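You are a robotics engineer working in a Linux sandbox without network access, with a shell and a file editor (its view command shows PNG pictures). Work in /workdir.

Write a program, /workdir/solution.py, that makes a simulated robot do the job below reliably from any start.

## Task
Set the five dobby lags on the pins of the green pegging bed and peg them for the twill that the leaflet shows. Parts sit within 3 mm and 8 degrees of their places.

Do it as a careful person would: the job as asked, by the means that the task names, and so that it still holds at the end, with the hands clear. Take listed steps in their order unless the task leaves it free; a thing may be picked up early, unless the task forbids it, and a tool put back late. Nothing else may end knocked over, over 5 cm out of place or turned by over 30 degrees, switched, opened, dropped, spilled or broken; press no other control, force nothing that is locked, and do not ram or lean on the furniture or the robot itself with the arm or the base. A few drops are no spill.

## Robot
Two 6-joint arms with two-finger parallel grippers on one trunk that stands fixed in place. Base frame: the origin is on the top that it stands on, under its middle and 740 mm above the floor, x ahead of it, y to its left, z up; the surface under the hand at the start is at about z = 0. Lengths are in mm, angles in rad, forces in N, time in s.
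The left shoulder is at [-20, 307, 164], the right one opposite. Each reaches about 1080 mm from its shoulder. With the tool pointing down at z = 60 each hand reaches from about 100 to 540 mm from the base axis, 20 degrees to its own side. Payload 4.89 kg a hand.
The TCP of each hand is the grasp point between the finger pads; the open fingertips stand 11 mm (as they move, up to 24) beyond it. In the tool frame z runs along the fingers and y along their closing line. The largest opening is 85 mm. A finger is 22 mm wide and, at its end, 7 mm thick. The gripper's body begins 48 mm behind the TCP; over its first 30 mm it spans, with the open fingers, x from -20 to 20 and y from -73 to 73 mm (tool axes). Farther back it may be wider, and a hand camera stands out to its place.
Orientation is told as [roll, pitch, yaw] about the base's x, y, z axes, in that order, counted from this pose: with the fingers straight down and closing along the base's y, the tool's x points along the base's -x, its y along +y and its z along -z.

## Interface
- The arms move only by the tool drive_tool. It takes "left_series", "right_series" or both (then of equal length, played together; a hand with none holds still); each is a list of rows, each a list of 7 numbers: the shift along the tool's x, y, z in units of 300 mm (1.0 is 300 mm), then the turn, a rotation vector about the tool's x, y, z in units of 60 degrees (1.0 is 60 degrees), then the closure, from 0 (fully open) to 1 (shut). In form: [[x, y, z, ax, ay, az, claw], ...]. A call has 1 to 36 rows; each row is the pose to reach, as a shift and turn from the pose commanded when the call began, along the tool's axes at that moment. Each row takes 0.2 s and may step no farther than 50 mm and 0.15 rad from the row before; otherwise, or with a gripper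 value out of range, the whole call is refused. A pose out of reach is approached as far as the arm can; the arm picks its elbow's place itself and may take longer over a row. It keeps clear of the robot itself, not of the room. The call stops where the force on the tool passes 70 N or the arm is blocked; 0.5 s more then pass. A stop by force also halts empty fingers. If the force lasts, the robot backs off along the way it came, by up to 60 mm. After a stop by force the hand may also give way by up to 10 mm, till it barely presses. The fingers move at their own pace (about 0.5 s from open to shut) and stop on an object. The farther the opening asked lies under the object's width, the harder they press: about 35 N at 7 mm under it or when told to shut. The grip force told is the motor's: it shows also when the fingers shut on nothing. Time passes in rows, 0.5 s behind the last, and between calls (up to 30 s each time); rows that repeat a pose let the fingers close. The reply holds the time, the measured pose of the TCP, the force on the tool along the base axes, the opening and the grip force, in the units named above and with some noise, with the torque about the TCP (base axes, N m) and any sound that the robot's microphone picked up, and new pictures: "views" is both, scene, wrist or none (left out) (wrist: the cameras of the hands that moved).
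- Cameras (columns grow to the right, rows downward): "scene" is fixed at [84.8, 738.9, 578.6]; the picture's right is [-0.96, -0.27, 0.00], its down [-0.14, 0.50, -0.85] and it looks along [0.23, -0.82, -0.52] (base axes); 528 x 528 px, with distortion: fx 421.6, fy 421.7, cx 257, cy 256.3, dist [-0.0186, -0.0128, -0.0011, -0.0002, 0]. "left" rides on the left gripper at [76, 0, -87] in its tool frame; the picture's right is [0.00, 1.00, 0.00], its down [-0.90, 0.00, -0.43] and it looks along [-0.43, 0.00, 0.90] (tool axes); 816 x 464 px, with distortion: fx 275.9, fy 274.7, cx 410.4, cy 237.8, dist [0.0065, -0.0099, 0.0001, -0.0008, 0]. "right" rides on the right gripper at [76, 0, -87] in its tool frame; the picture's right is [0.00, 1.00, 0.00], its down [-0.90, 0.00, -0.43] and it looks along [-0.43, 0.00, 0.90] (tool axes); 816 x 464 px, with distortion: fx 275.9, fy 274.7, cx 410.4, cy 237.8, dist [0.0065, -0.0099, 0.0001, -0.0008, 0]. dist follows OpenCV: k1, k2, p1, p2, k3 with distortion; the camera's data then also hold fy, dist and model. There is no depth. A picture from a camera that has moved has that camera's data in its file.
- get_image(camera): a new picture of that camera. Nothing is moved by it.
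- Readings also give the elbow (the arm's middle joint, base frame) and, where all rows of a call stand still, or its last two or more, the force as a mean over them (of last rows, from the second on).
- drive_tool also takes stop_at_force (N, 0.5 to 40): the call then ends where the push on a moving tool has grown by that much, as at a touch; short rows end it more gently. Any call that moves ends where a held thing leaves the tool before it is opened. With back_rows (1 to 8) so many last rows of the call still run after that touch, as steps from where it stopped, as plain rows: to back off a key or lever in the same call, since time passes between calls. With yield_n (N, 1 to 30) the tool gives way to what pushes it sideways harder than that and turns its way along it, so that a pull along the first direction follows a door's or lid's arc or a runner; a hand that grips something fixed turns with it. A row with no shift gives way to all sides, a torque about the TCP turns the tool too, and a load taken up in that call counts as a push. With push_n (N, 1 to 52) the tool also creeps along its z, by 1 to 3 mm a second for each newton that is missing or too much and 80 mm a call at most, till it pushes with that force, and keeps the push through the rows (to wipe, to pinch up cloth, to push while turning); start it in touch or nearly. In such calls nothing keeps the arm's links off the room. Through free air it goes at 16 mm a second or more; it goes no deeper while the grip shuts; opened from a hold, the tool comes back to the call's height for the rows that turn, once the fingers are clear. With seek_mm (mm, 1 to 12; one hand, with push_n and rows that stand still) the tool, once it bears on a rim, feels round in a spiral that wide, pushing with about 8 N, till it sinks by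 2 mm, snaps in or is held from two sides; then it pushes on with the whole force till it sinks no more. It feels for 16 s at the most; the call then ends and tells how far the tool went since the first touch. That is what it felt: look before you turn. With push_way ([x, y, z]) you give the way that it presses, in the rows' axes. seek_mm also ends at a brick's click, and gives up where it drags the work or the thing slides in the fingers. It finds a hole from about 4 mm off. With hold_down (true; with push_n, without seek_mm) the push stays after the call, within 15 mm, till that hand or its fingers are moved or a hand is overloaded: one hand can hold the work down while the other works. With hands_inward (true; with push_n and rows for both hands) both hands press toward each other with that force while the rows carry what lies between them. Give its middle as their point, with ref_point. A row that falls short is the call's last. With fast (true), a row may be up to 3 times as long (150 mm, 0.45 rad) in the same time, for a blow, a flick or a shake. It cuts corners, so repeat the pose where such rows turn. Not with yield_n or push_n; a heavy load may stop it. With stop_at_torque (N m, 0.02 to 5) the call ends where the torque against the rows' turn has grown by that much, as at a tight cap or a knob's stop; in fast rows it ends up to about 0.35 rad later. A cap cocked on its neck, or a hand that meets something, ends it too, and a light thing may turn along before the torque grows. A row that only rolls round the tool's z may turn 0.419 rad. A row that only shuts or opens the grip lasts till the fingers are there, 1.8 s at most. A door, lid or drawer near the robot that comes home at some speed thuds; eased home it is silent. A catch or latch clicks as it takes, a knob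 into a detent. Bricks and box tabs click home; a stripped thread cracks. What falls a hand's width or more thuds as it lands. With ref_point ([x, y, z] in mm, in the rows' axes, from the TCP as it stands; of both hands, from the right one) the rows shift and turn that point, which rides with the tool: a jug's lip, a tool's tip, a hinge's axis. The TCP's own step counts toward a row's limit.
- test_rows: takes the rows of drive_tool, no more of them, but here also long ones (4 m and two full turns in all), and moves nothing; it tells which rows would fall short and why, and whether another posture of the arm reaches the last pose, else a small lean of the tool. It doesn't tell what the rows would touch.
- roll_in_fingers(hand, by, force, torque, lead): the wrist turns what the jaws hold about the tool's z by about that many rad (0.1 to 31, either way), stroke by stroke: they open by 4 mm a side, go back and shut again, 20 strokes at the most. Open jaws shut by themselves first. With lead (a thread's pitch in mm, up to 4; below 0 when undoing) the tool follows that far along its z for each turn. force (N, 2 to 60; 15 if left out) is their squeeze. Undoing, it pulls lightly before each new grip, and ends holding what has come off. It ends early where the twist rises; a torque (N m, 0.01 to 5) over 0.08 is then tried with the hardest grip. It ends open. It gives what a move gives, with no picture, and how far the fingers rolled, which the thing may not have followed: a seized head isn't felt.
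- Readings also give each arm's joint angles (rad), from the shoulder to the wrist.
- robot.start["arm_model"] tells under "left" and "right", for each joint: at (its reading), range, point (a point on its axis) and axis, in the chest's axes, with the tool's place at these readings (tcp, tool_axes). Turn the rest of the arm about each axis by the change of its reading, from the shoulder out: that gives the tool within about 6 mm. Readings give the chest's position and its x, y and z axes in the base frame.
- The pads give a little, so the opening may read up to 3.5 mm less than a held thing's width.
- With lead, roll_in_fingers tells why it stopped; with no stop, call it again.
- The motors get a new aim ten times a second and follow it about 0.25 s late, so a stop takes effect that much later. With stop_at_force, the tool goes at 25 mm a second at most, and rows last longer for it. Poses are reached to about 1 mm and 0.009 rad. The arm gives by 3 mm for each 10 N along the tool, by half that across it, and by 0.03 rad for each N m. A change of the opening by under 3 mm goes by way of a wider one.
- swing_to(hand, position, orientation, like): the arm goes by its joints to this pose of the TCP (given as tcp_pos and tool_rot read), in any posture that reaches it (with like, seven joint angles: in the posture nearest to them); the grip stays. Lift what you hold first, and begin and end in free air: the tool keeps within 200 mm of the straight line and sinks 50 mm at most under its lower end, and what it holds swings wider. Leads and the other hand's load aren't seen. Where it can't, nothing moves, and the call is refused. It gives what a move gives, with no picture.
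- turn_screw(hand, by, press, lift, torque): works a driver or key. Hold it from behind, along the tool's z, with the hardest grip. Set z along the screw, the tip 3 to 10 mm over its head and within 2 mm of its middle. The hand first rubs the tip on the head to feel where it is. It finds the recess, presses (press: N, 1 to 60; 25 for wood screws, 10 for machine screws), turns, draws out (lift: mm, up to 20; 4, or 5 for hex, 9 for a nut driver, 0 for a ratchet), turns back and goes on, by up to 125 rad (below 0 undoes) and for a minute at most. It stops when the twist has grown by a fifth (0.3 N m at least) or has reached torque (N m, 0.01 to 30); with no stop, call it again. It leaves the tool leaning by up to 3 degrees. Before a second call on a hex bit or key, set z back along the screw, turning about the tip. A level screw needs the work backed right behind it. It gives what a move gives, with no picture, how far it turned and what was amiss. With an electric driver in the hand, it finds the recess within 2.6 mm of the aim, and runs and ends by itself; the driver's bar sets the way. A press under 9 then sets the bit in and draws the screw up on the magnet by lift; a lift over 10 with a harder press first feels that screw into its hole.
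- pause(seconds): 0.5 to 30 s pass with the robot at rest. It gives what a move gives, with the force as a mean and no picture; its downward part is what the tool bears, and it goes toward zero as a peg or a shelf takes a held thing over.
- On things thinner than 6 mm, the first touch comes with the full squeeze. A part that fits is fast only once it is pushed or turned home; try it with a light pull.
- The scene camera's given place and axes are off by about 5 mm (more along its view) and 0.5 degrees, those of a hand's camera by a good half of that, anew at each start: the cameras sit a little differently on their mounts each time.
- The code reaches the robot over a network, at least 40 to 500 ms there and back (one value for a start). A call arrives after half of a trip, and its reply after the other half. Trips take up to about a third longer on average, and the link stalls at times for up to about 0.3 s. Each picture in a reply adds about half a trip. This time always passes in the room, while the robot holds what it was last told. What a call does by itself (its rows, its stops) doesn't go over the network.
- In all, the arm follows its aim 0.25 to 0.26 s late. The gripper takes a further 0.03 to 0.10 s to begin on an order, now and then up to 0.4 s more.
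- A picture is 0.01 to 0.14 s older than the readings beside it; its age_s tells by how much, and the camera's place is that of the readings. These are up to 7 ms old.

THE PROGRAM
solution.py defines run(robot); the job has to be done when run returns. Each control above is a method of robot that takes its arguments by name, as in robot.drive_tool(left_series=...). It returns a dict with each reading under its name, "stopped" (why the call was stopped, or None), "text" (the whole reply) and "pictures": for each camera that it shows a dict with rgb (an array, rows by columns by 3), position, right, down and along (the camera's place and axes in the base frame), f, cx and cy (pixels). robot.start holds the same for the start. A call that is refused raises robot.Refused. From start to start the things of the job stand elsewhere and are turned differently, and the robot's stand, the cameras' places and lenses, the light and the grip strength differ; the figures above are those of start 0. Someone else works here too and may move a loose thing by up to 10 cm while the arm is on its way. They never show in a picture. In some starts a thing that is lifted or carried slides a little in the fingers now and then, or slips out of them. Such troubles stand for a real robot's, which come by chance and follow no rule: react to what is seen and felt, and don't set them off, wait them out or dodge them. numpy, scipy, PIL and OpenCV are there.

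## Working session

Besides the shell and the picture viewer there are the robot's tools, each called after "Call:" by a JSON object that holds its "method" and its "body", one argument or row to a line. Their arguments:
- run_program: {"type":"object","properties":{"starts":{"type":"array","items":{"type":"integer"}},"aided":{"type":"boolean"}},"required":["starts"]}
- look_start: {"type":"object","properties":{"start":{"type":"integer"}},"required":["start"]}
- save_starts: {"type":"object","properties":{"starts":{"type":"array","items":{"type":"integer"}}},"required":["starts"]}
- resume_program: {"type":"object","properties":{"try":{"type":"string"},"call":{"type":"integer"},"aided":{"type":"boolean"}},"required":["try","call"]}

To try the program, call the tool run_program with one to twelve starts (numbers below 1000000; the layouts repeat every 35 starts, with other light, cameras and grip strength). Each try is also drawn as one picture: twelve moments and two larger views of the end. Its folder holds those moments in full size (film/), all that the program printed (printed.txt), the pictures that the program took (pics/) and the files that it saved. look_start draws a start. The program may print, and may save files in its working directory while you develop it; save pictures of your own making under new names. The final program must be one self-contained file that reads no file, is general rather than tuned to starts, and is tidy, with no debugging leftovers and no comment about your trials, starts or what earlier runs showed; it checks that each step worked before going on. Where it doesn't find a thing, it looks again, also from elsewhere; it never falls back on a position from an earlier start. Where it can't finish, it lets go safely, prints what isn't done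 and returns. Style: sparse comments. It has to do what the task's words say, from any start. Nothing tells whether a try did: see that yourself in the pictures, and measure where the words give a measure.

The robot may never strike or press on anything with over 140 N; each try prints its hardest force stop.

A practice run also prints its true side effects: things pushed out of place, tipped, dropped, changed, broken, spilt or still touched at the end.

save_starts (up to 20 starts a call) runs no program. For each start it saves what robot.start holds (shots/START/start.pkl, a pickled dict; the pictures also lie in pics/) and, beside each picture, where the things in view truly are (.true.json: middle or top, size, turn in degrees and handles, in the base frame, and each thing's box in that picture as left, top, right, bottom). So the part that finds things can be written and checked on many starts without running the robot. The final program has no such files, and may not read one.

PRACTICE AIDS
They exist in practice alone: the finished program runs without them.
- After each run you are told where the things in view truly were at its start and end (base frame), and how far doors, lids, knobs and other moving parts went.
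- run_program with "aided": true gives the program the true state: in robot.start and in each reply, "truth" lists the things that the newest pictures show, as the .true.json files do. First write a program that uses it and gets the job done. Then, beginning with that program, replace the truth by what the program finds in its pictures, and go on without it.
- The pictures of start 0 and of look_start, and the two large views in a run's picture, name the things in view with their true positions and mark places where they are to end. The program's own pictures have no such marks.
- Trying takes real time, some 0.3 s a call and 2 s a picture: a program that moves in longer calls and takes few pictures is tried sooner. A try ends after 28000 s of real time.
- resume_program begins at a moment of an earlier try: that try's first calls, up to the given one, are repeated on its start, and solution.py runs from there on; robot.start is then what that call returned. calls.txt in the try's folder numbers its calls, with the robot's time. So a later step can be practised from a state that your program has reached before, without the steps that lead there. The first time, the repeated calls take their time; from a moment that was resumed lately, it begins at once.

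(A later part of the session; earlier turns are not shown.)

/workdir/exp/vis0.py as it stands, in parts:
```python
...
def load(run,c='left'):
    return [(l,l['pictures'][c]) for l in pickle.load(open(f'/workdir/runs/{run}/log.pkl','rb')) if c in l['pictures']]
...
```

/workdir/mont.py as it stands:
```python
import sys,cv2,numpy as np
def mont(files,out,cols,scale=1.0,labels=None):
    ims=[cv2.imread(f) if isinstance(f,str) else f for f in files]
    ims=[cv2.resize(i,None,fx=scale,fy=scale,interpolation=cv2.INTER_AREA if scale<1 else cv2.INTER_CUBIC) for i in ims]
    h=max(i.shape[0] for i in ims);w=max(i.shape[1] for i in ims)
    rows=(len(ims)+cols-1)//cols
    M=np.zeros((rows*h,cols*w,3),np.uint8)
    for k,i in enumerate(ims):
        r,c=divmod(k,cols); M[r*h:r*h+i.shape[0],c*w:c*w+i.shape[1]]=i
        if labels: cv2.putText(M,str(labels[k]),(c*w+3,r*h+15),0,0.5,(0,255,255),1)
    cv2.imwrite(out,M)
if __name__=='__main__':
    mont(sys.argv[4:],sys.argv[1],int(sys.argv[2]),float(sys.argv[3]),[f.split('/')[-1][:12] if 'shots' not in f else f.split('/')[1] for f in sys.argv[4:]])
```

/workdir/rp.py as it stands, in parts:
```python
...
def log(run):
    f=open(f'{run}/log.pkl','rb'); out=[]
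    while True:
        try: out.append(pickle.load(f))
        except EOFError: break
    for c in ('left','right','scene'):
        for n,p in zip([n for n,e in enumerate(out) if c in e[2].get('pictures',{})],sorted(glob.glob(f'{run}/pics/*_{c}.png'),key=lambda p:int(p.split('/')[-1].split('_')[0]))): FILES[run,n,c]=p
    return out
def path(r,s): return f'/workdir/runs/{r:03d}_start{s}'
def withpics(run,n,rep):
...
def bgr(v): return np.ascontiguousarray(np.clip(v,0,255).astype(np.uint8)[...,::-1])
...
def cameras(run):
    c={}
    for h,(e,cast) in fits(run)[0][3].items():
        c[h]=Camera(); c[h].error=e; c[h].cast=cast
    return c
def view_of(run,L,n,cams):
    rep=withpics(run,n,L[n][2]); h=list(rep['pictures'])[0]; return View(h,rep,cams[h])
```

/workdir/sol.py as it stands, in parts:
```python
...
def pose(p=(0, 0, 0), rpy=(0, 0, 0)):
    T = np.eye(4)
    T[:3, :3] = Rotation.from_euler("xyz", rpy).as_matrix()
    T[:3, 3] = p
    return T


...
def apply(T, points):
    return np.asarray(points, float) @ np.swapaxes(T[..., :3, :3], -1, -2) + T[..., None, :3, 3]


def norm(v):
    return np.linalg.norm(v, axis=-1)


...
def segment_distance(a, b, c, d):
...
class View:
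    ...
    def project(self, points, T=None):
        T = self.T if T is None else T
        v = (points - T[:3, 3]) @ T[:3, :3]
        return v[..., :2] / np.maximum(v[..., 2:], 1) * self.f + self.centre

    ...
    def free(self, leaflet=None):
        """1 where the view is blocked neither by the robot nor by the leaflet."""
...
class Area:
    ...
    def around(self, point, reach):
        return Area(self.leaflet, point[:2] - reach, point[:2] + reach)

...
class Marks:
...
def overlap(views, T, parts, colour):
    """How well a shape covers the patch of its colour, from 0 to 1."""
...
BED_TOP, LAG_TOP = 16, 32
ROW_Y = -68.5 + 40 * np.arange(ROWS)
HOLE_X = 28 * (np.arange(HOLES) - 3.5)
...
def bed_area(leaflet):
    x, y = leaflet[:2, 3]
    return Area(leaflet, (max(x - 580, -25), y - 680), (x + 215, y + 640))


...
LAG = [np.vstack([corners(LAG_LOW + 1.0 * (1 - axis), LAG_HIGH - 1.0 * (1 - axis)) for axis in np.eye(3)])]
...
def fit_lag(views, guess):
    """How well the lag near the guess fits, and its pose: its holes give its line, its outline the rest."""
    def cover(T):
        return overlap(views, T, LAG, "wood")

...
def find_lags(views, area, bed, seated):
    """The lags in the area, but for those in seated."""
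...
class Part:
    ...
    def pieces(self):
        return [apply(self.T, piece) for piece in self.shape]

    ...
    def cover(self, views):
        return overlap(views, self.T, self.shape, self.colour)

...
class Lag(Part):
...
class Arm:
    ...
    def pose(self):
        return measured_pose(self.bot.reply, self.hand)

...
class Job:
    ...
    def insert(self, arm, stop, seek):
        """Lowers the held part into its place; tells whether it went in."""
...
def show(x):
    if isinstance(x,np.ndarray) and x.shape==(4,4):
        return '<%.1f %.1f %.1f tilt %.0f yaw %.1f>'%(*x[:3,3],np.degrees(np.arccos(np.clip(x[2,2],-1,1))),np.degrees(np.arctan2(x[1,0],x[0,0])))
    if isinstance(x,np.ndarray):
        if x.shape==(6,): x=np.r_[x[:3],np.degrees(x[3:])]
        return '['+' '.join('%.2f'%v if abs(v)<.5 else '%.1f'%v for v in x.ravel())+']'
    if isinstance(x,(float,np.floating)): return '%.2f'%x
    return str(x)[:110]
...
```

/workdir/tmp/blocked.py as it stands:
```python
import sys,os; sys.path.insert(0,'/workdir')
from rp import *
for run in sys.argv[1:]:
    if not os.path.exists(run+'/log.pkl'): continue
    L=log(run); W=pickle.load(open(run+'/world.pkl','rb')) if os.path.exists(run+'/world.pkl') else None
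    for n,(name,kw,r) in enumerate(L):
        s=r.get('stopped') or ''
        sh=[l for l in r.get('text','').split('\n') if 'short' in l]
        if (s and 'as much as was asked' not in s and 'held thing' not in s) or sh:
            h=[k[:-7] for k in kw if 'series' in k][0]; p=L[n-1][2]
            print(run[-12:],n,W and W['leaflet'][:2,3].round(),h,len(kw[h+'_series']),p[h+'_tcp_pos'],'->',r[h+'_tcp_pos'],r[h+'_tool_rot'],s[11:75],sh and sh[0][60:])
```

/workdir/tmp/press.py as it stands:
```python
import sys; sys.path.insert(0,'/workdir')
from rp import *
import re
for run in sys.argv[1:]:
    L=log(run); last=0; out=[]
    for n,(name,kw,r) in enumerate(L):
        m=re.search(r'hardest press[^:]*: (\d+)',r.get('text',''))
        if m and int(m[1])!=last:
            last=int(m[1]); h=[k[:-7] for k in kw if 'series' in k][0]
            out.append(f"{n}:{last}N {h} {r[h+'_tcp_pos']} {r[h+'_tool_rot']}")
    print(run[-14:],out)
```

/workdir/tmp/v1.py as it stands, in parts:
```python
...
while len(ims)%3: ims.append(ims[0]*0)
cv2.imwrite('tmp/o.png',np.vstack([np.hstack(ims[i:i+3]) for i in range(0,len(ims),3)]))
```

```bash
cd /workdir; cat summ.py | head -40; python3 tmp/press.py runs/022* | tail -20; python3 tmp/blocked.py runs/022* | tail; grep -h "calibration" runs/022*/debug.txt; grep -c "bed again" runs/022*/debug.txt; grep -h "closer" runs/022*/debug.txt
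```

```text
import json,pickle,numpy as np
def truth(s):
    T={}
    for c in ('scene','left','right'):
        for t in json.load(open(f'shots/{s}/pics/000_{c}.true.json'))['things']:
            T[(t['name'],tuple(t['centre']))]=t
    return list(T.values())
if __name__=='__main__':
  for s in range(35):
    T=truth(s); d=pickle.load(open(f'shots/{s}/start.pkl','rb'))
    bed=[t for t in T if 'bed' in t['name']]
    lags=[t for t in T if 'lag' in t['name']]
    pegs=[t for t in T if 'peg' in t['name'] and 'bed' not in t['name']]
    oth=[t['name'] for t in T if t not in bed+lags+pegs]
    print(s,'bed',[(b['centre'][:2],b['yaw']) for b in bed],'L',np.round(d['left_tcp_pos']),'R',np.round(d['right_tcp_pos']),'sc',np.round(d['pictures']['scene']['position']),oth, d['arm_model']['left']['point'][0])
    print('   lags',[(int(t['centre'][0]),int(t['centre'][1]),int(t['centre'][2]),int(t['yaw']),t['tilt']) for t in lags])
    print('   pegs',len(pegs),[(t['name'][0],int(t['centre'][0]),int(t['centre'][1]),int(t['centre'][2]),t['tilt']) for t in pegs])
s/022_start203 []
s/022_start210 []
s/022_start211 []
s/022_start212 []
s/022_start213 []
s/022_start214 []
s/022_start215 []
s/022_start216 []
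s/022_start217 []
s/022_start218 []
s/022_start219 []
s/022_start220 []
022_start219 138 [546. -31.] right 3 [320.7, -30.6, 59.9] -> [322.4, -31.5, 47.0] [0.005, 0.002, 0.07] row 3 (right hand): it sank and bears again, or is held from two []
022_start219 389 [546. -31.] right 3 [340.9, 107.8, 62.8] -> [343.9, 106.9, 55.6] [0.0, -0.894, -0.977] row 3 (right hand): it sank and bears again, or is held from two []
30 calibration 1.00 <344.0 -99.1 0.0 tilt 0 yaw -90.2>
31 calibration 0.98 <339.3 -125.5 0.0 tilt 0 yaw -90.4>
35 calibration 1.00 <236.4 -133.7 0.0 tilt 0 yaw -179.7>
31 calibration 0.90 <351.7 -73.6 0.0 tilt 0 yaw -175.8>
32 calibration 0.98 <253.6 -84.6 0.0 tilt 0 yaw -1.0>
33 calibration 0.98 <206.6 -124.9 0.0 tilt 0 yaw 9.8>
34 calibration 0.99 <167.6 -152.1 0.0 tilt 0 yaw -89.9>
33 calibration 0.97 <325.8 -33.4 0.0 tilt 0 yaw -93.7>
31 calibration 0.96 <374.3 155.1 0.0 tilt 0 yaw -91.1>
33 calibration 0.99 <344.9 124.0 0.0 tilt 0 yaw -86.9>
30 calibration 0.30 <383.4 -41.0 0.0 tilt 0 yaw -175.3>
63 calibration 0.99 <318.2 20.2 0.0 tilt 0 yaw -175.7>
33 calibration 0.99 <362.2 -21.4 0.0 tilt 0 yaw -154.9>
runs/022_start203/debug.txt:1
runs/022_start210/debug.txt:1
runs/022_start211/debug.txt:1
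runs/022_start212/debug.txt:1
runs/022_start213/debug.txt:1
runs/022_start214/debug.txt:1
runs/022_start215/debug.txt:1
runs/022_start216/debug.txt:2
runs/022_start217/debug.txt:2
runs/022_start218/debug.txt:1
runs/022_start219/debug.txt:5
runs/022_start220/debug.txt:1
331   closer True
333   closer True
334   closer True
336   closer True
143   closer False
148   closer True
417   closer True
```

```bash
cd /workdir && cat > tmp/judge.py <<'E'
import sys; sys.path.insert(0,'/workdir')
from rp import *
PLAN={(0,1):'blue',(0,2):'blue',(1,2):'blue',(1,3):'blue',(1,6):'red',(2,3):'blue',(2,4):'blue',(3,4):'blue',(3,5):'blue',(3,6):'red',(4,1):'blue',(4,5):'blue'}
for run in sys.argv[1:]:
    run='/workdir/'+run; L=log(run)
    ns=[n for n in range(len(L)) if L[n][2].get('truth')]
    th=[]
    for n in ns[::-1][:4]:
        for t in L[n][2]['truth']:
            if not any(u['name']==t['name'] and norm(np.subtract(u['centre'],t['centre']))<4 for u in th): th.append(t)
    b=[t for t in th if 'bed' in t['name']][0]; B=np.linalg.inv(pose((*b['centre'][:2],0),(0,0,np.radians(b['yaw']))))
    lags=[apply(B,[t['centre']])[0] for t in th if 'wooden' in t['name']]
    el=[min(norm(l-(0,y,24)) for l in lags) for y in ROW_Y]
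    ep=[min([norm(apply(B,[t['centre']])[0]-(HOLE_X[h],ROW_Y[r],34.5))+(99 if t['tilt']>5 else 0) for t in th if c in t['name']]) for (r,h),c in PLAN.items()]
    print(run[-12:],'lags %.1f pegs %.1f'%(max(el),max(ep)),'OK' if max(el+ep)<3 else np.round(el+ep,1))
E
python3 tmp/judge.py runs/022*; grep -v "pitch\|near\|slide\|hover\|down" runs/022_start219/debug.txt | cut -c1-170 | awk '$1>=63 && $1<=200'
```

```text
022_start203 lags 1.8 pegs 27.0 [ 1.8  1.1  1.1  1.8  1.1  1.9 27.   1.2  1.2  1.9  1.2  1.2  1.9 27.
  2.5  1.2  1.9]
022_start210 lags 2.1 pegs 41.5 [ 1.1  1.1  1.5  1.1  2.1 28.   0.7  1.2  1.2  1.2  1.9  1.6  1.2  1.9
  2.5  2.1 41.5]
022_start211 lags 1.1 pegs 28.0 [ 0.5  1.1  0.5  0.5  0.5  1.2  0.7  1.2  1.2  1.2  0.7 28.  28.   0.7
  0.7  0.7  1.2]
022_start212 lags 1.4 pegs 29.1 [ 1.4  1.2  1.   0.7  0.7 29.1  1.4  1.2 27.2  1.4  1.   1.1  0.9  0.9
  0.9  0.7  0.7]
022_start213 lags 2.1 pegs 29.2 [ 1.9  2.1  0.9  1.9  1.5 29.2  1.8  2.   2.4  1.5  1.2 27.2  1.7  1.4
  1.8  1.8  1. ]
022_start214 lags 1.1 pegs 29.2 [ 1.   1.   0.3  0.7  1.1  1.8 29.2  0.9  1.4  1.   0.6  0.9  1.5 29.1
  1.   1.1  1.6]
022_start215 lags 1.1 pegs 40.5 [ 0.5  0.5  0.5  0.5  1.1  1.6  0.7  0.7  0.7  0.7  0.7  0.7 27.   1.2
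  0.7  1.2 40.5]
022_start216 lags 1.6 pegs 29.1 [ 1.   1.2  1.   1.6  1.6 28.7  1.   1.3 29.1  1.   1.1  1.   2.2  1.6
  1.6  1.8  1.5]
022_start217 lags 1.0 pegs 29.5 [ 0.5  0.7  0.5  1.   0.8  0.6  1.2  1.6 29.5  1.6 28.8  1.   1.1  1.1
  1.1  0.7  0.7]
022_start218 lags 0.9 pegs 93.8 [ 0.7  0.7  0.6  0.8  0.9  1.3  1.   0.8  0.7  0.7  1.   0.7  0.9 27.3
  0.9 93.8  0.8]
022_start219 lags 1.9 pegs 28.9 [ 1.4  1.9  0.5  1.5  1.3  2.1  1.4 28.9  1.2  1.9  1.6 28.4  1.6  1.4
  0.9  0.7  1.4]
022_start220 lags 1.4 pegs 29.1 [ 1.1  1.   1.4  0.7  1.1  1.6  0.5  2.1  2.1  1.   1.6 29.1 27.2  1.5
  1.5  1.4  1.9]
63 calibration 0.99 <318.2 20.2 0.0 tilt 0 yaw -175.7>
64 found 17 <363.6 -299.5 24.0 tilt 0 yaw 90.0> <364.4 287.8 0.0 tilt 0 yaw 85.6>
67 inspect wood <364.6 287.0 25.0 tilt 0 yaw 85.6> 0.89
67 take left 0.37 42 24 <364.6 287.0 38.8 tilt 180 yaw 85.6> lag 1
75   shut 23.90 [0.10 0.7 -0.10]
76   load 23.90 [0.00 0.00 -0.00] TRUE [-0.6 0.45 -0.47] tilt 0
77   load 23.90 [0.00 -0.00 0.00] TRUE [-0.5 -0.08 -0.38] tilt 0
77   bed 0.91 [-0.07 -0.41 0.00 0.00 0.00 -0.07]
79   in lag 1 0.21 [0.27 -1.2 0.08] [1.9 2.2 2.6] None
82   bed 0.95 [0.13 -0.36 0.00 0.00 0.00 -0.06]
82   check lag 1 TRUE [0.27 1.5 0.00] tilt 0
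82   sits [0.40 0.42 1.0 -0.00 -0.7 -0.00] 0.91
84 inspect wood <310.5 291.9 25.5 tilt 0 yaw 85.5> 0.91
84 take left 0.19 42 24 <310.5 292.0 39.3 tilt 180 yaw 85.5> lag 3
90   shut 24.00 [-0.10 -1.1 0.5]
91   load 24.00 [0.00 -0.00 0.00] TRUE [-1.3 0.6 -0.6] tilt 0
92   load 24.00 [0.00 0.00 0.00] TRUE [-0.7 -0.19 -0.6] tilt 1
92   bed 0.45 [0.13 -0.9 0.00 0.00 0.00 -0.11]
95   in lag 3 0.29 [0.9 0.29 0.31] [1.6 -0.40 -1.3] stopped in row 7 (left hand): the force on the tool changed by as much as was asked; the commanded pose now li
98   bed 0.47 [0.43 -0.8 0.00 0.00 0.00 -0.16]
98   check lag 3 TRUE [0.08 -0.25 0.00] tilt 0
98   sits [0.6 -0.6 1.1 0.00 0.02 -0.00] 0.92
100 inspect wood <418.2 283.6 25.5 tilt 0 yaw 85.6> 0.91
100 take left 0.13 42 24 <418.2 283.6 39.3 tilt 180 yaw 85.6> lag 5
106   shut 24.10 [0.8 -0.8 1.5]
107   load 24.10 [-0.00 0.00 -0.00] TRUE [-0.9 0.10 -0.23] tilt 0
108   load 24.10 [0.00 0.00 0.00] TRUE [-1.3 0.43 -2.4] tilt 0
108   bed 0.51 [1.1 -1.8 0.00 0.00 0.00 -0.09]
110   bed again [1.2 -1.3 0.00 0.00 0.00 -0.04] [1.2 -1.3 0.00 0.00 0.00 -0.04] [1.2 -1.3 0.00 0.00 0.00 -0.04]
111   load 24.10 [0.00 0.00 -0.00] TRUE [-1.3 -0.5 -2.6] tilt 0
115   in lag 5 0.35 [2.7 -1.2 3.0] [4.0 -0.40 0.10] stopped in row 7 (left hand): the force on the tool changed by as much as was asked; the commanded pose now li
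118   bed 0.51 [-0.28 -0.27 0.00 0.00 0.00 -0.07]
118   check lag 5 TRUE [-1.3 1.3 -0.00] tilt 0
118   sits [-0.5 0.6 1.5 -0.00 0.5 -0.00] 0.93
120 inspect wood <190.4 270.8 22.2 tilt 3 yaw 54.9> 0.88
120 take right 1.19 42 24 <190.0 270.3 36.0 tilt 177 yaw -125.1> lag 4
126   shut 24.60 [-0.8 0.10 0.10]
127   load 24.60 [0.00 0.00 -0.00] TRUE [-0.7 -0.26 -0.48] tilt 4
128   load 24.60 [0.00 0.00 0.00] TRUE [-0.09 -0.6 -0.35] tilt 3
128   bed 0.58 [-0.5 1.4 0.00 0.00 0.00 -0.11]
130   in lag 4 1.89 [1.4 -0.8 12.0] [2.0 -3.1 -1.2] stopped in row 5 (right hand): the force on the tool changed by as much as was asked; the commanded pose now l
132   load 24.20 [0.00 0.00 0.00] TRUE [0.27 0.23 -1.0] tilt 1
132   bed 0.61 [-0.47 1.1 0.00 0.00 0.00 -0.13]
137   in lag 4 1.69 [0.7 -0.7 13.7] [1.9 -0.20 0.10] stopped in row 5 (right hand): the force on the tool changed by as much as was asked; the commanded pose now l
138   seek [2.4 -1.6 0.8] [-0.7 -1.1 0.5] stopped in row 3 (right hand): it sank and bears again, or is held from two sides; the commanded pose is now t
141   bed 0.57 [-0.29 1.6 0.00 0.00 0.00 -0.13]
141   check lag 4 TRUE [-2.2 1.3 -0.00] tilt 0
141   sits [-0.8 1.0 1.5 -0.00 2.3 -0.00] 0.93
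143   sits [-1.0 1.4 1.3 -0.00 0.5 -0.00] 0.92
143   closer False
146   bed again [-0.16 1.7 0.00 0.00 0.00 -0.06] [-0.16 1.7 0.00 0.00 0.00 -0.06] [-0.16 1.7 0.00 0.00 0.00 -0.06]
146   check lag 1 TRUE [-0.7 1.1 -0.00] tilt 0
146   sits [0.16 0.11 2.1 -0.00 -0.46 -0.00] 0.87
148   sits [0.02 0.31 0.49 -0.00 0.24 -0.00] 0.93
148   closer True
148   check lag 3 TRUE [-1.0 -0.7 -0.00] tilt 0
148   sits [0.00 -0.9 0.8 0.00 0.23 -0.00] 0.93
148   check lag 5 TRUE [-1.1 0.6 -0.00] tilt 0
148   sits [-0.20 0.42 -0.15 0.00 0.01 -0.00] 0.92
150 inspect wood <472.2 278.9 25.0 tilt 0 yaw 85.7> 0.92
150 take left 0.37 42 24 <472.2 278.8 38.8 tilt 180 yaw 85.7> lag 2
158   shut 24.20 [-0.20 -0.10 -0.5]
159   load 24.20 [0.00 0.00 -0.00] TRUE [-0.41 -0.35 -0.30] tilt 0
160   load 24.20 [0.00 0.00 -0.00] TRUE [-0.01 0.5 -0.40] tilt 1
160   bed 0.88 [-0.5 -1.1 0.00 0.00 0.00 -0.02]
163   in lag 2 1.82 [1.0 -0.10 0.10] [2.4 1.9 6.4] None
166   bed 0.86 [-0.6 -0.9 0.00 0.00 0.00 -0.06]
166   check lag 2 TRUE [-0.8 0.22 -0.00] tilt 0
166   sits [-0.25 -0.5 1.1 -0.00 0.11 -0.00] 0.93
169 inspect blue <296.4 -215.2 22.5 tilt 0 yaw 0.0> 0.91
169 take right 0.27 30.50 12.50 <296.4 -215.2 50.3 tilt 180 yaw -150.0> the blue peg in hole 5 of lag 5
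177   shut 13.10 [-0.10 -0.6 0.20]
178   load 13.10 [0.00 0.00 0.00] TRUE [0.39 0.8 -0.9] tilt 2
179   load 13.10 [-0.00 0.00 0.00] TRUE [-0.24 0.36 -1.1] tilt 2
179   bed 0.58 [-0.29 -0.05 0.00 0.00 0.00 0.09]
182   in the blue peg in hole 5 of lag 5 0.14 [0.6 0.26 0.6] [0.00 0.30 0.9] stopped in row 7 (right hand): the force on the tool changed by as much as was asked; the com
185   bed 0.52 [-0.8 -0.5 0.00 0.00 0.00 0.01]
185   check the blue peg in hole 5 of lag 5 TRUE [-1.1 -0.50 0.50] tilt 0
185   sits [0.14 -0.8 1.4] 0.88
187 inspect blue <252.1 -274.6 22.7 tilt 0 yaw 0.0> 0.87
187 take left 1.54 30.50 12.50 <249.1 -274.6 50.5 tilt 180 yaw 180.0> the blue peg in hole 4 of lag 3
194   shut 12.90 [0.00 1.3 -0.6]
195   load 12.90 [0.00 -0.00 0.00] 
196   load 12.90 [-0.00 -0.00 0.00] 
196   bed 0.65 [-0.40 -1.2 0.00 0.00 0.00 0.04]
199   in the blue peg in hole 4 of lag 3 1.57 [-0.27 -0.6 0.49] [1.3 1.5 4.7] None
```

```bash
cd /workdir && grep -B1 -A1 "bed again" runs/022_start216/debug.txt runs/022_start217/debug.txt runs/022_start219/debug.txt | cut -c14-150; grep -B2 "closer" runs/022_start216/debug.txt | cut -c1-150; awk '$1>=84 && $1<=125' runs/022_start215/debug.txt | cut -c1-170;  awk '$1>=60 && $1<=80' runs/022_start212/debug.txt | cut -c1-170
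```

```text
t216/debug.txt-301   bed 0.16 [0.49 -0.42 0.00 0.00 0.00 -0.13]
t216/debug.txt:303   bed again [-0.06 0.5 0.00 0.00 0.00 0.13] [-0.06 0.5 0.00 0.00 0.00 0.13] [-0.06 0.5 0.00 0.00 0.00 0.13]
t216/debug.txt-303   check the blue peg in hole 1 of lag 1 

t216/debug.txt-337   sits [-0.08 0.23 -1.2] 0.88
t216/debug.txt:339   bed again [0.13 -0.8 0.00 0.00 0.00 -0.07] [0.13 -0.8 0.00 0.00 0.00 -0.07] [0.13 -0.8 0.00 0.00 0.00 -0.07]
t216/debug.txt-339   check lag 1 TRUE [0.9 -0.16 0.00] tilt 0

t217/debug.txt-42   bed 0.91 [0.45 -0.09 0.00 0.00 0.00 -0.12]
t217/debug.txt:44   bed again [0.26 0.8 0.00 0.00 0.00 -0.01] [0.26 0.8 0.00 0.00 0.00 -0.01] [0.26 0.8 0.00 0.00 0.00 -0.02]
t217/debug.txt-45   pitch 0.91 [0.00 -0.40 -0.12 0.00 0.6 0.06]

t217/debug.txt-329   sits [-0.04 -0.31 -0.13] 0.87
t217/debug.txt:331   bed again [-0.8 -0.20 0.00 0.00 0.00 0.03] [-0.8 -0.20 0.00 0.00 0.00 0.03] [-0.8 -0.20 0.00 0.00 0.00 0.03]
t217/debug.txt-331   check lag 1 TRUE [1.9 -0.38 0.00] tilt 0

t219/debug.txt-108   bed 0.51 [1.1 -1.8 0.00 0.00 0.00 -0.09]
t219/debug.txt:110   bed again [1.2 -1.3 0.00 0.00 0.00 -0.04] [1.2 -1.3 0.00 0.00 0.00 -0.04] [1.2 -1.3 0.00 0.00 0.00 -0.04]
t219/debug.txt-111   pitch 0.92 [0.01 0.6 -2.3 0.00 -0.15 -0.05]

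t219/debug.txt-143   closer False
t219/debug.txt:146   bed again [-0.16 1.7 0.00 0.00 0.00 -0.06] [-0.16 1.7 0.00 0.00 0.00 -0.06] [-0.16 1.7 0.00 0.00 0.00 -0.06]
t219/debug.txt-146   check lag 1 TRUE [-0.7 1.1 -0.00] tilt 0

t219/debug.txt-402   bed 0.92 [-0.6 -0.5 0.00 0.00 0.00 -0.03]
t219/debug.txt:404   bed again [-0.24 -1.4 0.00 0.00 0.00 0.04] [-0.24 -1.4 0.00 0.00 0.00 0.04] [-0.24 -1.4 0.00 0.00 0.00 0.04]
t219/debug.txt-405   slide 0.00 0.00

t219/debug.txt-411   bed 0.41 [0.6 -1.8 0.00 0.00 0.00 0.07]
t219/debug.txt:413   bed again [-0.05 -0.03 0.00 0.00 0.00 0.01] [-0.05 -0.03 0.00 0.00 0.00 0.01] [-0.05 -0.03 0.00 0.00 0.00 0.01]
t219/debug.txt-413   check the red peg in hole 6 of lag 2 TRUE [-0.47 0.5 -0.5] tilt 0
t219/debug.txt-413   sits [0.21 -0.6 1.2] 0.77
t219/debug.txt:415   bed again [0.19 0.01 0.00 0.00 0.00 0.04] [0.19 0.01 0.00 0.00 0.00 0.04] [0.19 0.01 0.00 0.00 0.00 0.04]
t219/debug.txt-415   check lag 1 TRUE [-0.7 1.6 0.00] tilt 0
84   bed 0.55 [-0.8 -0.06 0.00 0.00 0.00 0.01]
84   check lag 3 TRUE [-0.07 -0.13 0.00] tilt 0
84   sits [-0.7 -0.41 0.34 -0.00 0.43 -0.00] 0.93
86 inspect wood <180.6 27.6 15.6 tilt 0 yaw 178.3> 0.94
86 take left 0.13 42 24 <180.5 27.6 29.4 tilt 180 yaw 178.3> lag 4
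87   hover 0.94 [-0.26 0.02 -0.18]
91   down 8.86 [-0.20 0.10 0.6] [-0.9 -0.21 -8.9 0.00 0.03 0.12]
91 TROUBLE the fingers met something stopped in row 16 (left hand): the force on the tool changed by as much as was asked; the commanded pose now l
97 inspect wood <258.4 -179.1 32.7 tilt 0 yaw 89.9> 0.91
97 take left 12.44 42 24 <258.3 -276.5 49.2 tilt 149 yaw 89.9> lag 4
98   hover 0.78 [-0.34 -0.8 -0.12]
100   down 1.57 [-0.20 0.40 1.0] [1.9 -1.0 -0.7 -0.19 0.02 -0.06]
101   shut 0.20 [-0.10 0.00 0.00]
102 TROUBLE the fingers did not shut on it None
110 inspect wood <258.6 -151.3 31.6 tilt 0 yaw 89.9> 0.90
112 inspect wood <231.7 6.3 15.7 tilt 0 yaw 178.7> 0.89
112 take right 0.53 42 24 <217.7 6.6 29.4 tilt 180 yaw -1.3> lag 4
113   hover 0.92 [-0.07 0.40 -0.08]
115   down 1.05 [-0.8 0.20 0.20] [0.7 -0.33 -1.1 -0.23 0.10 -0.15]
116   shut 24.00 [0.30 0.00 0.5]
117   pitch 0.87 [1.5 -0.24 -0.20 -0.03 -0.01 -0.22]
117   load 24.00 [0.00 0.00 0.00] TRUE [0.30 -0.24 0.04] tilt 0
118   pitch 0.93 [-0.6 0.10 -0.46 0.03 0.8 -0.21]
118   load 24.00 [0.00 0.00 -0.00] TRUE [0.19 -0.26 -0.12] tilt 1
118   bed 0.95 [-0.44 0.06 0.00 0.00 0.00 0.06]
122   near [0.25 -0.9 -1.1 0.12 0.18 -0.23]
123   in lag 2 1.83 [0.9 0.15 -0.45] [-0.9 -0.20 3.5] None
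60   near [-0.28 -0.36 0.8 0.40 -0.01 -0.19]
61   in lag 3 0.45 [0.9 -0.06 0.32] [-0.7 0.20 4.9] None
64   bed 0.55 [-0.17 -0.9 0.00 0.00 0.00 0.03]
64   check lag 3 TRUE [-0.42 -0.01 0.00] tilt 0
64   sits [0.25 -0.23 0.7 -0.00 -0.32 -0.00] 0.90
66 inspect wood <286.5 207.2 25.2 tilt 0 yaw 90.2> 0.88
66 take left 0.15 42 24 <286.5 207.2 39.0 tilt 180 yaw 90.2> lag 5
67   hover 0.91 [-0.5 -0.14 -0.14]
68   down -0.31 [-0.6 -0.5 -0.5] [-0.39 -0.07 0.31 0.11 -0.16 -0.15]
69   shut 0.10 [-0.7 0.5 0.6]
70 TROUBLE the fingers did not shut on it None
76 inspect wood <371.5 191.1 25.2 tilt 0 yaw 92.2> 0.87
76 take left 0.09 42 24 <371.5 191.2 39.0 tilt 180 yaw 92.2> lag 5
77   hover 0.89 [-0.19 -0.30 -0.17]
```

```bash
cd /workdir && awk '$1>=30 && $1<=200' runs/022_start215/debug.txt | grep "inspect\|check\|take\|TROU\|found\|calib\|sits"| cut -c1-120; python3 - <<'E'
from rp import *
run=path(22,215); L=log(run); cams=cameras(run)
ims=[]
for n in range(88,112):
    if L[n][2].get('pictures'):
        v=view_of(run,L,n,cams); im=bgr(v.raw); cv2.putText(im,str(n),(5,20),0,.6,(255,255,255)); ims.append(im)
        print(n,[(t['centre'],t['yaw']) for t in L[n][2]['truth'] if 'wood' in t['name']])
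ims=ims[:6]
cv2.imwrite('tmp/o.png',np.vstack([np.hstack(ims[i:i+2]) for i in (0,2,4)]))
E
```

```text
34 calibration 0.99 <167.6 -152.1 0.0 tilt 0 yaw -89.9>
35 found 17 <364.5 -399.4 24.0 tilt 0 yaw 89.9> <374.6 197.8 0.0 tilt 0 yaw 89.1>
38 inspect wood <374.6 197.7 24.2 tilt 0 yaw 89.0> 0.92
38 take left 0.39 42 24 <374.6 197.6 38.0 tilt 180 yaw 89.0> lag 5
52   check lag 5 TRUE [0.03 -0.13 0.00] tilt 0
52   sits [-0.46 -0.28 -0.10 0.00 -0.12 -0.00] 0.93
54 inspect wood <174.4 197.7 21.2 tilt 3 yaw 38.4> 0.92
54 take right 0.98 42 24 <173.9 197.3 35.0 tilt 177 yaw -141.6> lag 1
67   check lag 1 TRUE [-0.17 0.9 0.00] tilt 0
67   sits [-0.13 0.43 -0.42 0.00 0.38 -0.00] 0.90
70 inspect wood <318.5 240.9 24.5 tilt 0 yaw 82.1> 0.89
70 take left 0.32 42 24 <318.5 240.8 38.3 tilt 180 yaw 82.1> lag 3
84   check lag 3 TRUE [-0.07 -0.13 0.00] tilt 0
84   sits [-0.7 -0.41 0.34 -0.00 0.43 -0.00] 0.93
86 inspect wood <180.6 27.6 15.6 tilt 0 yaw 178.3> 0.94
86 take left 0.13 42 24 <180.5 27.6 29.4 tilt 180 yaw 178.3> lag 4
91 TROUBLE the fingers met something stopped in row 16 (left hand): the force on the tool changed by as much as was aske
97 inspect wood <258.4 -179.1 32.7 tilt 0 yaw 89.9> 0.91
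97 take left 12.44 42 24 <258.3 -276.5 49.2 tilt 149 yaw 89.9> lag 4
102 TROUBLE the fingers did not shut on it None
110 inspect wood <258.6 -151.3 31.6 tilt 0 yaw 89.9> 0.90
112 inspect wood <231.7 6.3 15.7 tilt 0 yaw 178.7> 0.89
112 take right 0.53 42 24 <217.7 6.6 29.4 tilt 180 yaw -1.3> lag 4
126   check lag 2 TRUE [-0.12 0.9 0.00] tilt 0
126   sits [0.22 0.6 1.0 0.00 -0.7 -0.00] 0.91
128 inspect wood <670.1 230.2 16.3 tilt 0 yaw 103.4> 0.94
128 take left 2.30 42 24 <655.0 293.4 29.8 tilt 180 yaw 103.4> lag 4
143   check lag 4 TRUE [-0.02 -0.13 0.00] tilt 0
143   sits [-0.18 -0.14 0.15 -0.00 0.16 -0.00] 0.94
145 inspect blue <428.0 -378.7 22.0 tilt 0 yaw 0.0> 0.90
145 take right 0.08 30.50 12.50 <428.0 -378.7 49.8 tilt 180 yaw 180.0> the blue peg in hole 5 of lag 5
159   check the blue peg in hole 5 of lag 5 
159   sits [0.22 -0.31 0.5] 0.94
161 inspect blue <323.7 -144.8 12.8 tilt 0 yaw 0.0> 0.89
161 take right 0.07 30.50 12.50 <323.7 -144.8 40.6 tilt 180 yaw -165.0> the blue peg in hole 1 of lag 5
174   check the blue peg in hole 5 of lag 4 TRUE [-0.02 0.8 0.5] tilt 0
174   sits [0.06 -0.12 0.7] 0.94
176 inspect red <485.8 -83.8 13.1 tilt 0 yaw 0.0> 0.93
176 take right 0.06 30.50 12.50 <485.8 -83.8 40.9 tilt 180 yaw 180.0> the red peg in hole 6 of lag 4
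189   check the red peg in hole 6 of lag 4 TRUE [1.0 0.8 0.5] tilt 0
189   sits [0.27 0.6 0.15] 0.93
191 inspect blue <236.3 -497.8 12.5 tilt 0 yaw 0.0> 0.85
191 take right 2.12 30.50 12.50 <237.2 -498.4 41.8 tilt 163 yaw 150.0> the blue peg in hole 4 of lag 3
94 [([100.0, -152.0, 24.0], 90.0), ([232.0, 6.0, 8.0], 179.0), ([259.0, -152.0, 24.0], -90.0), ([179.0, -152.0, 24.0], -90.0), ([671.0, 230.0, 8.0], -76.0)]
95 [([100.0, -152.0, 24.0], 90.0), ([232.0, 6.0, 8.0], 179.0), ([259.0, -152.0, 24.0], -90.0), ([179.0, -152.0, 24.0], -90.0), ([671.0, 230.0, 8.0], -76.0)]
96 [([100.0, -152.0, 24.0], 90.0), ([232.0, 6.0, 8.0], 179.0), ([259.0, -152.0, 24.0], -90.0), ([179.0, -152.0, 24.0], -90.0), ([671.0, 230.0, 8.0], -76.0)]
97 [([100.0, -152.0, 24.0], 90.0), ([232.0, 6.0, 8.0], 179.0), ([259.0, -152.0, 24.0], -90.0), ([179.0, -152.0, 24.0], -90.0), ([671.0, 230.0, 8.0], -76.0)]
98 [([100.0, -152.0, 24.0], 90.0), ([232.0, 6.0, 8.0], 179.0), ([259.0, -152.0, 24.0], -90.0), ([179.0, -152.0, 24.0], -90.0), ([671.0, 230.0, 8.0], -76.0)]
107 [([100.0, -152.0, 24.0], 90.0), ([232.0, 6.0, 8.0], 179.0), ([259.0, -151.0, 24.0], -90.0), ([179.0, -152.0, 24.0], -90.0), ([671.0, 230.0, 8.0], -76.0)]
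108 [([100.0, -152.0, 24.0], 90.0), ([232.0, 6.0, 8.0], 179.0), ([259.0, -151.0, 24.0], -90.0), ([179.0, -152.0, 24.0], -90.0), ([671.0, 230.0, 8.0], -76.0)]
109 [([100.0, -152.0, 24.0], 90.0), ([232.0, 6.0, 8.0], 179.0), ([259.0, -151.0, 24.0], -90.0), ([179.0, -152.0, 24.0], -90.0), ([671.0, 230.0, 8.0], -76.0)]
110 [([100.0, -152.0, 24.0], 90.0), ([232.0, 6.0, 8.0], 179.0), ([259.0, -151.0, 24.0], -90.0), ([179.0, -152.0, 24.0], -90.0), ([671.0, 230.0, 8.0], -76.0)]
111 [([100.0, -152.0, 24.0], 90.0), ([232.0, 6.0, 8.0], 179.0), ([259.0, -151.0, 24.0], -90.0), ([179.0, -152.0, 24.0], -90.0), ([671.0, 230.0, 8.0], -76.0)]
```

View /workdir/tmp/o.png

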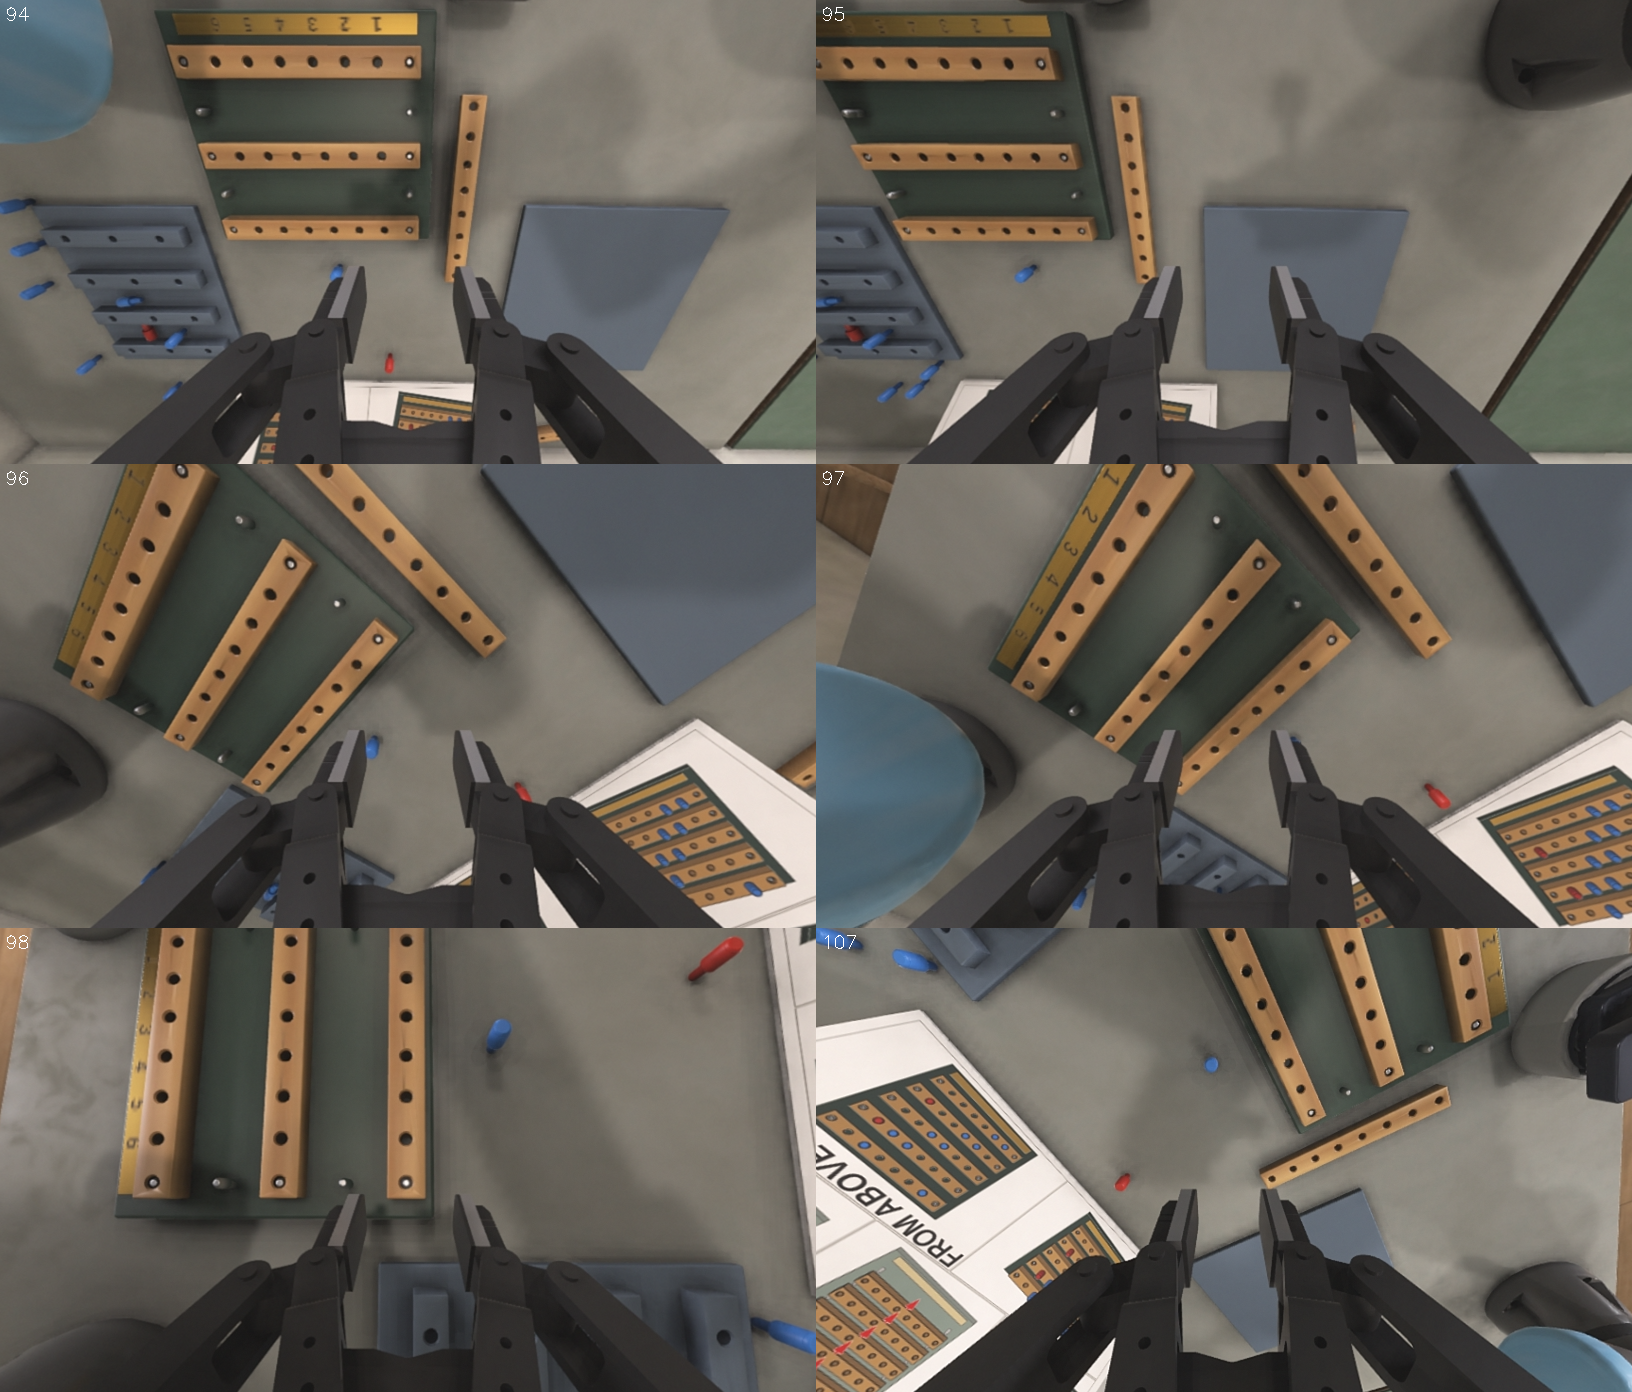

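```bash
cd /workdir && cat > tmp/r26.py <<'E'
import sys; sys.path.insert(0,'/workdir')
from rp import *
run=path(22,215); L=log(run); cams=cameras(run); W=pickle.load(open(run+'/world.pkl','rb')); bed=W['bed']
views=[view_of(run,L,n,cams) for n in (94,95)]
area=bed_area(W['leaflet']).around(np.array([180.6,27.6,15]),230)
seated=[Lag('wood',bed@pose((0,ROW_Y[r],LAG_TOP))) for r in (0,2,4)]
f=find_lags(views,area,bed,seated)
for l in f: print(show(l.T),l.cover(views),[round(segment_distance(*l.core,*s.core),1) for s in seated])
v2=[view_of(run,L,n,cams) for n in (96,97)]
for l in f:
    s,T=fit_lag(v2,l.T); print(s,show(T),[round(overlap(v2,T@pose((x,0,0)),LAG,'wood'),3) for x in (-56,-28,0,28,56)])
ims=[]
for v in views+v2:
    im=bgr(v.raw*(0.5+0.5*v.free()[...,None]))
    for l in f+[Lag('wood',fit_lag(v2,l.T)[1]) for l in f]:
        cv2.polylines(im,[cv2.convexHull(v.project(l.pieces[0]).astype(np.int32))],True,(0,255,0) if l in f else (0,0,255))
    ims.append(im)
cv2.imwrite('tmp/o.png',np.vstack([np.hstack(ims[i:i+2]) for i in (0,2)]))
E
python3 tmp/r26.py
```

```text
<231.2 6.0 16.0 tilt 0 yaw 178.8> 0.91336 [np.float64(69.1), np.float64(60.4), np.float64(58.6)]
<255.4 -93.9 50.6 tilt 90 yaw 89.8> 0.76682705 [np.float64(150.5), np.float64(73.3), np.float64(28.4)]
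0.9005151 <231.2 6.5 15.9 tilt 0 yaw 178.9> [np.float32(0.725), np.float32(0.819), np.float32(0.901), np.float32(0.885), np.float32(0.878)]
0.75914764 <262.4 -165.5 37.1 tilt 90 yaw 90.0> [np.float32(0.813), np.float32(0.825), np.float32(0.819), np.float32(0.765), np.float32(0.655)]
```

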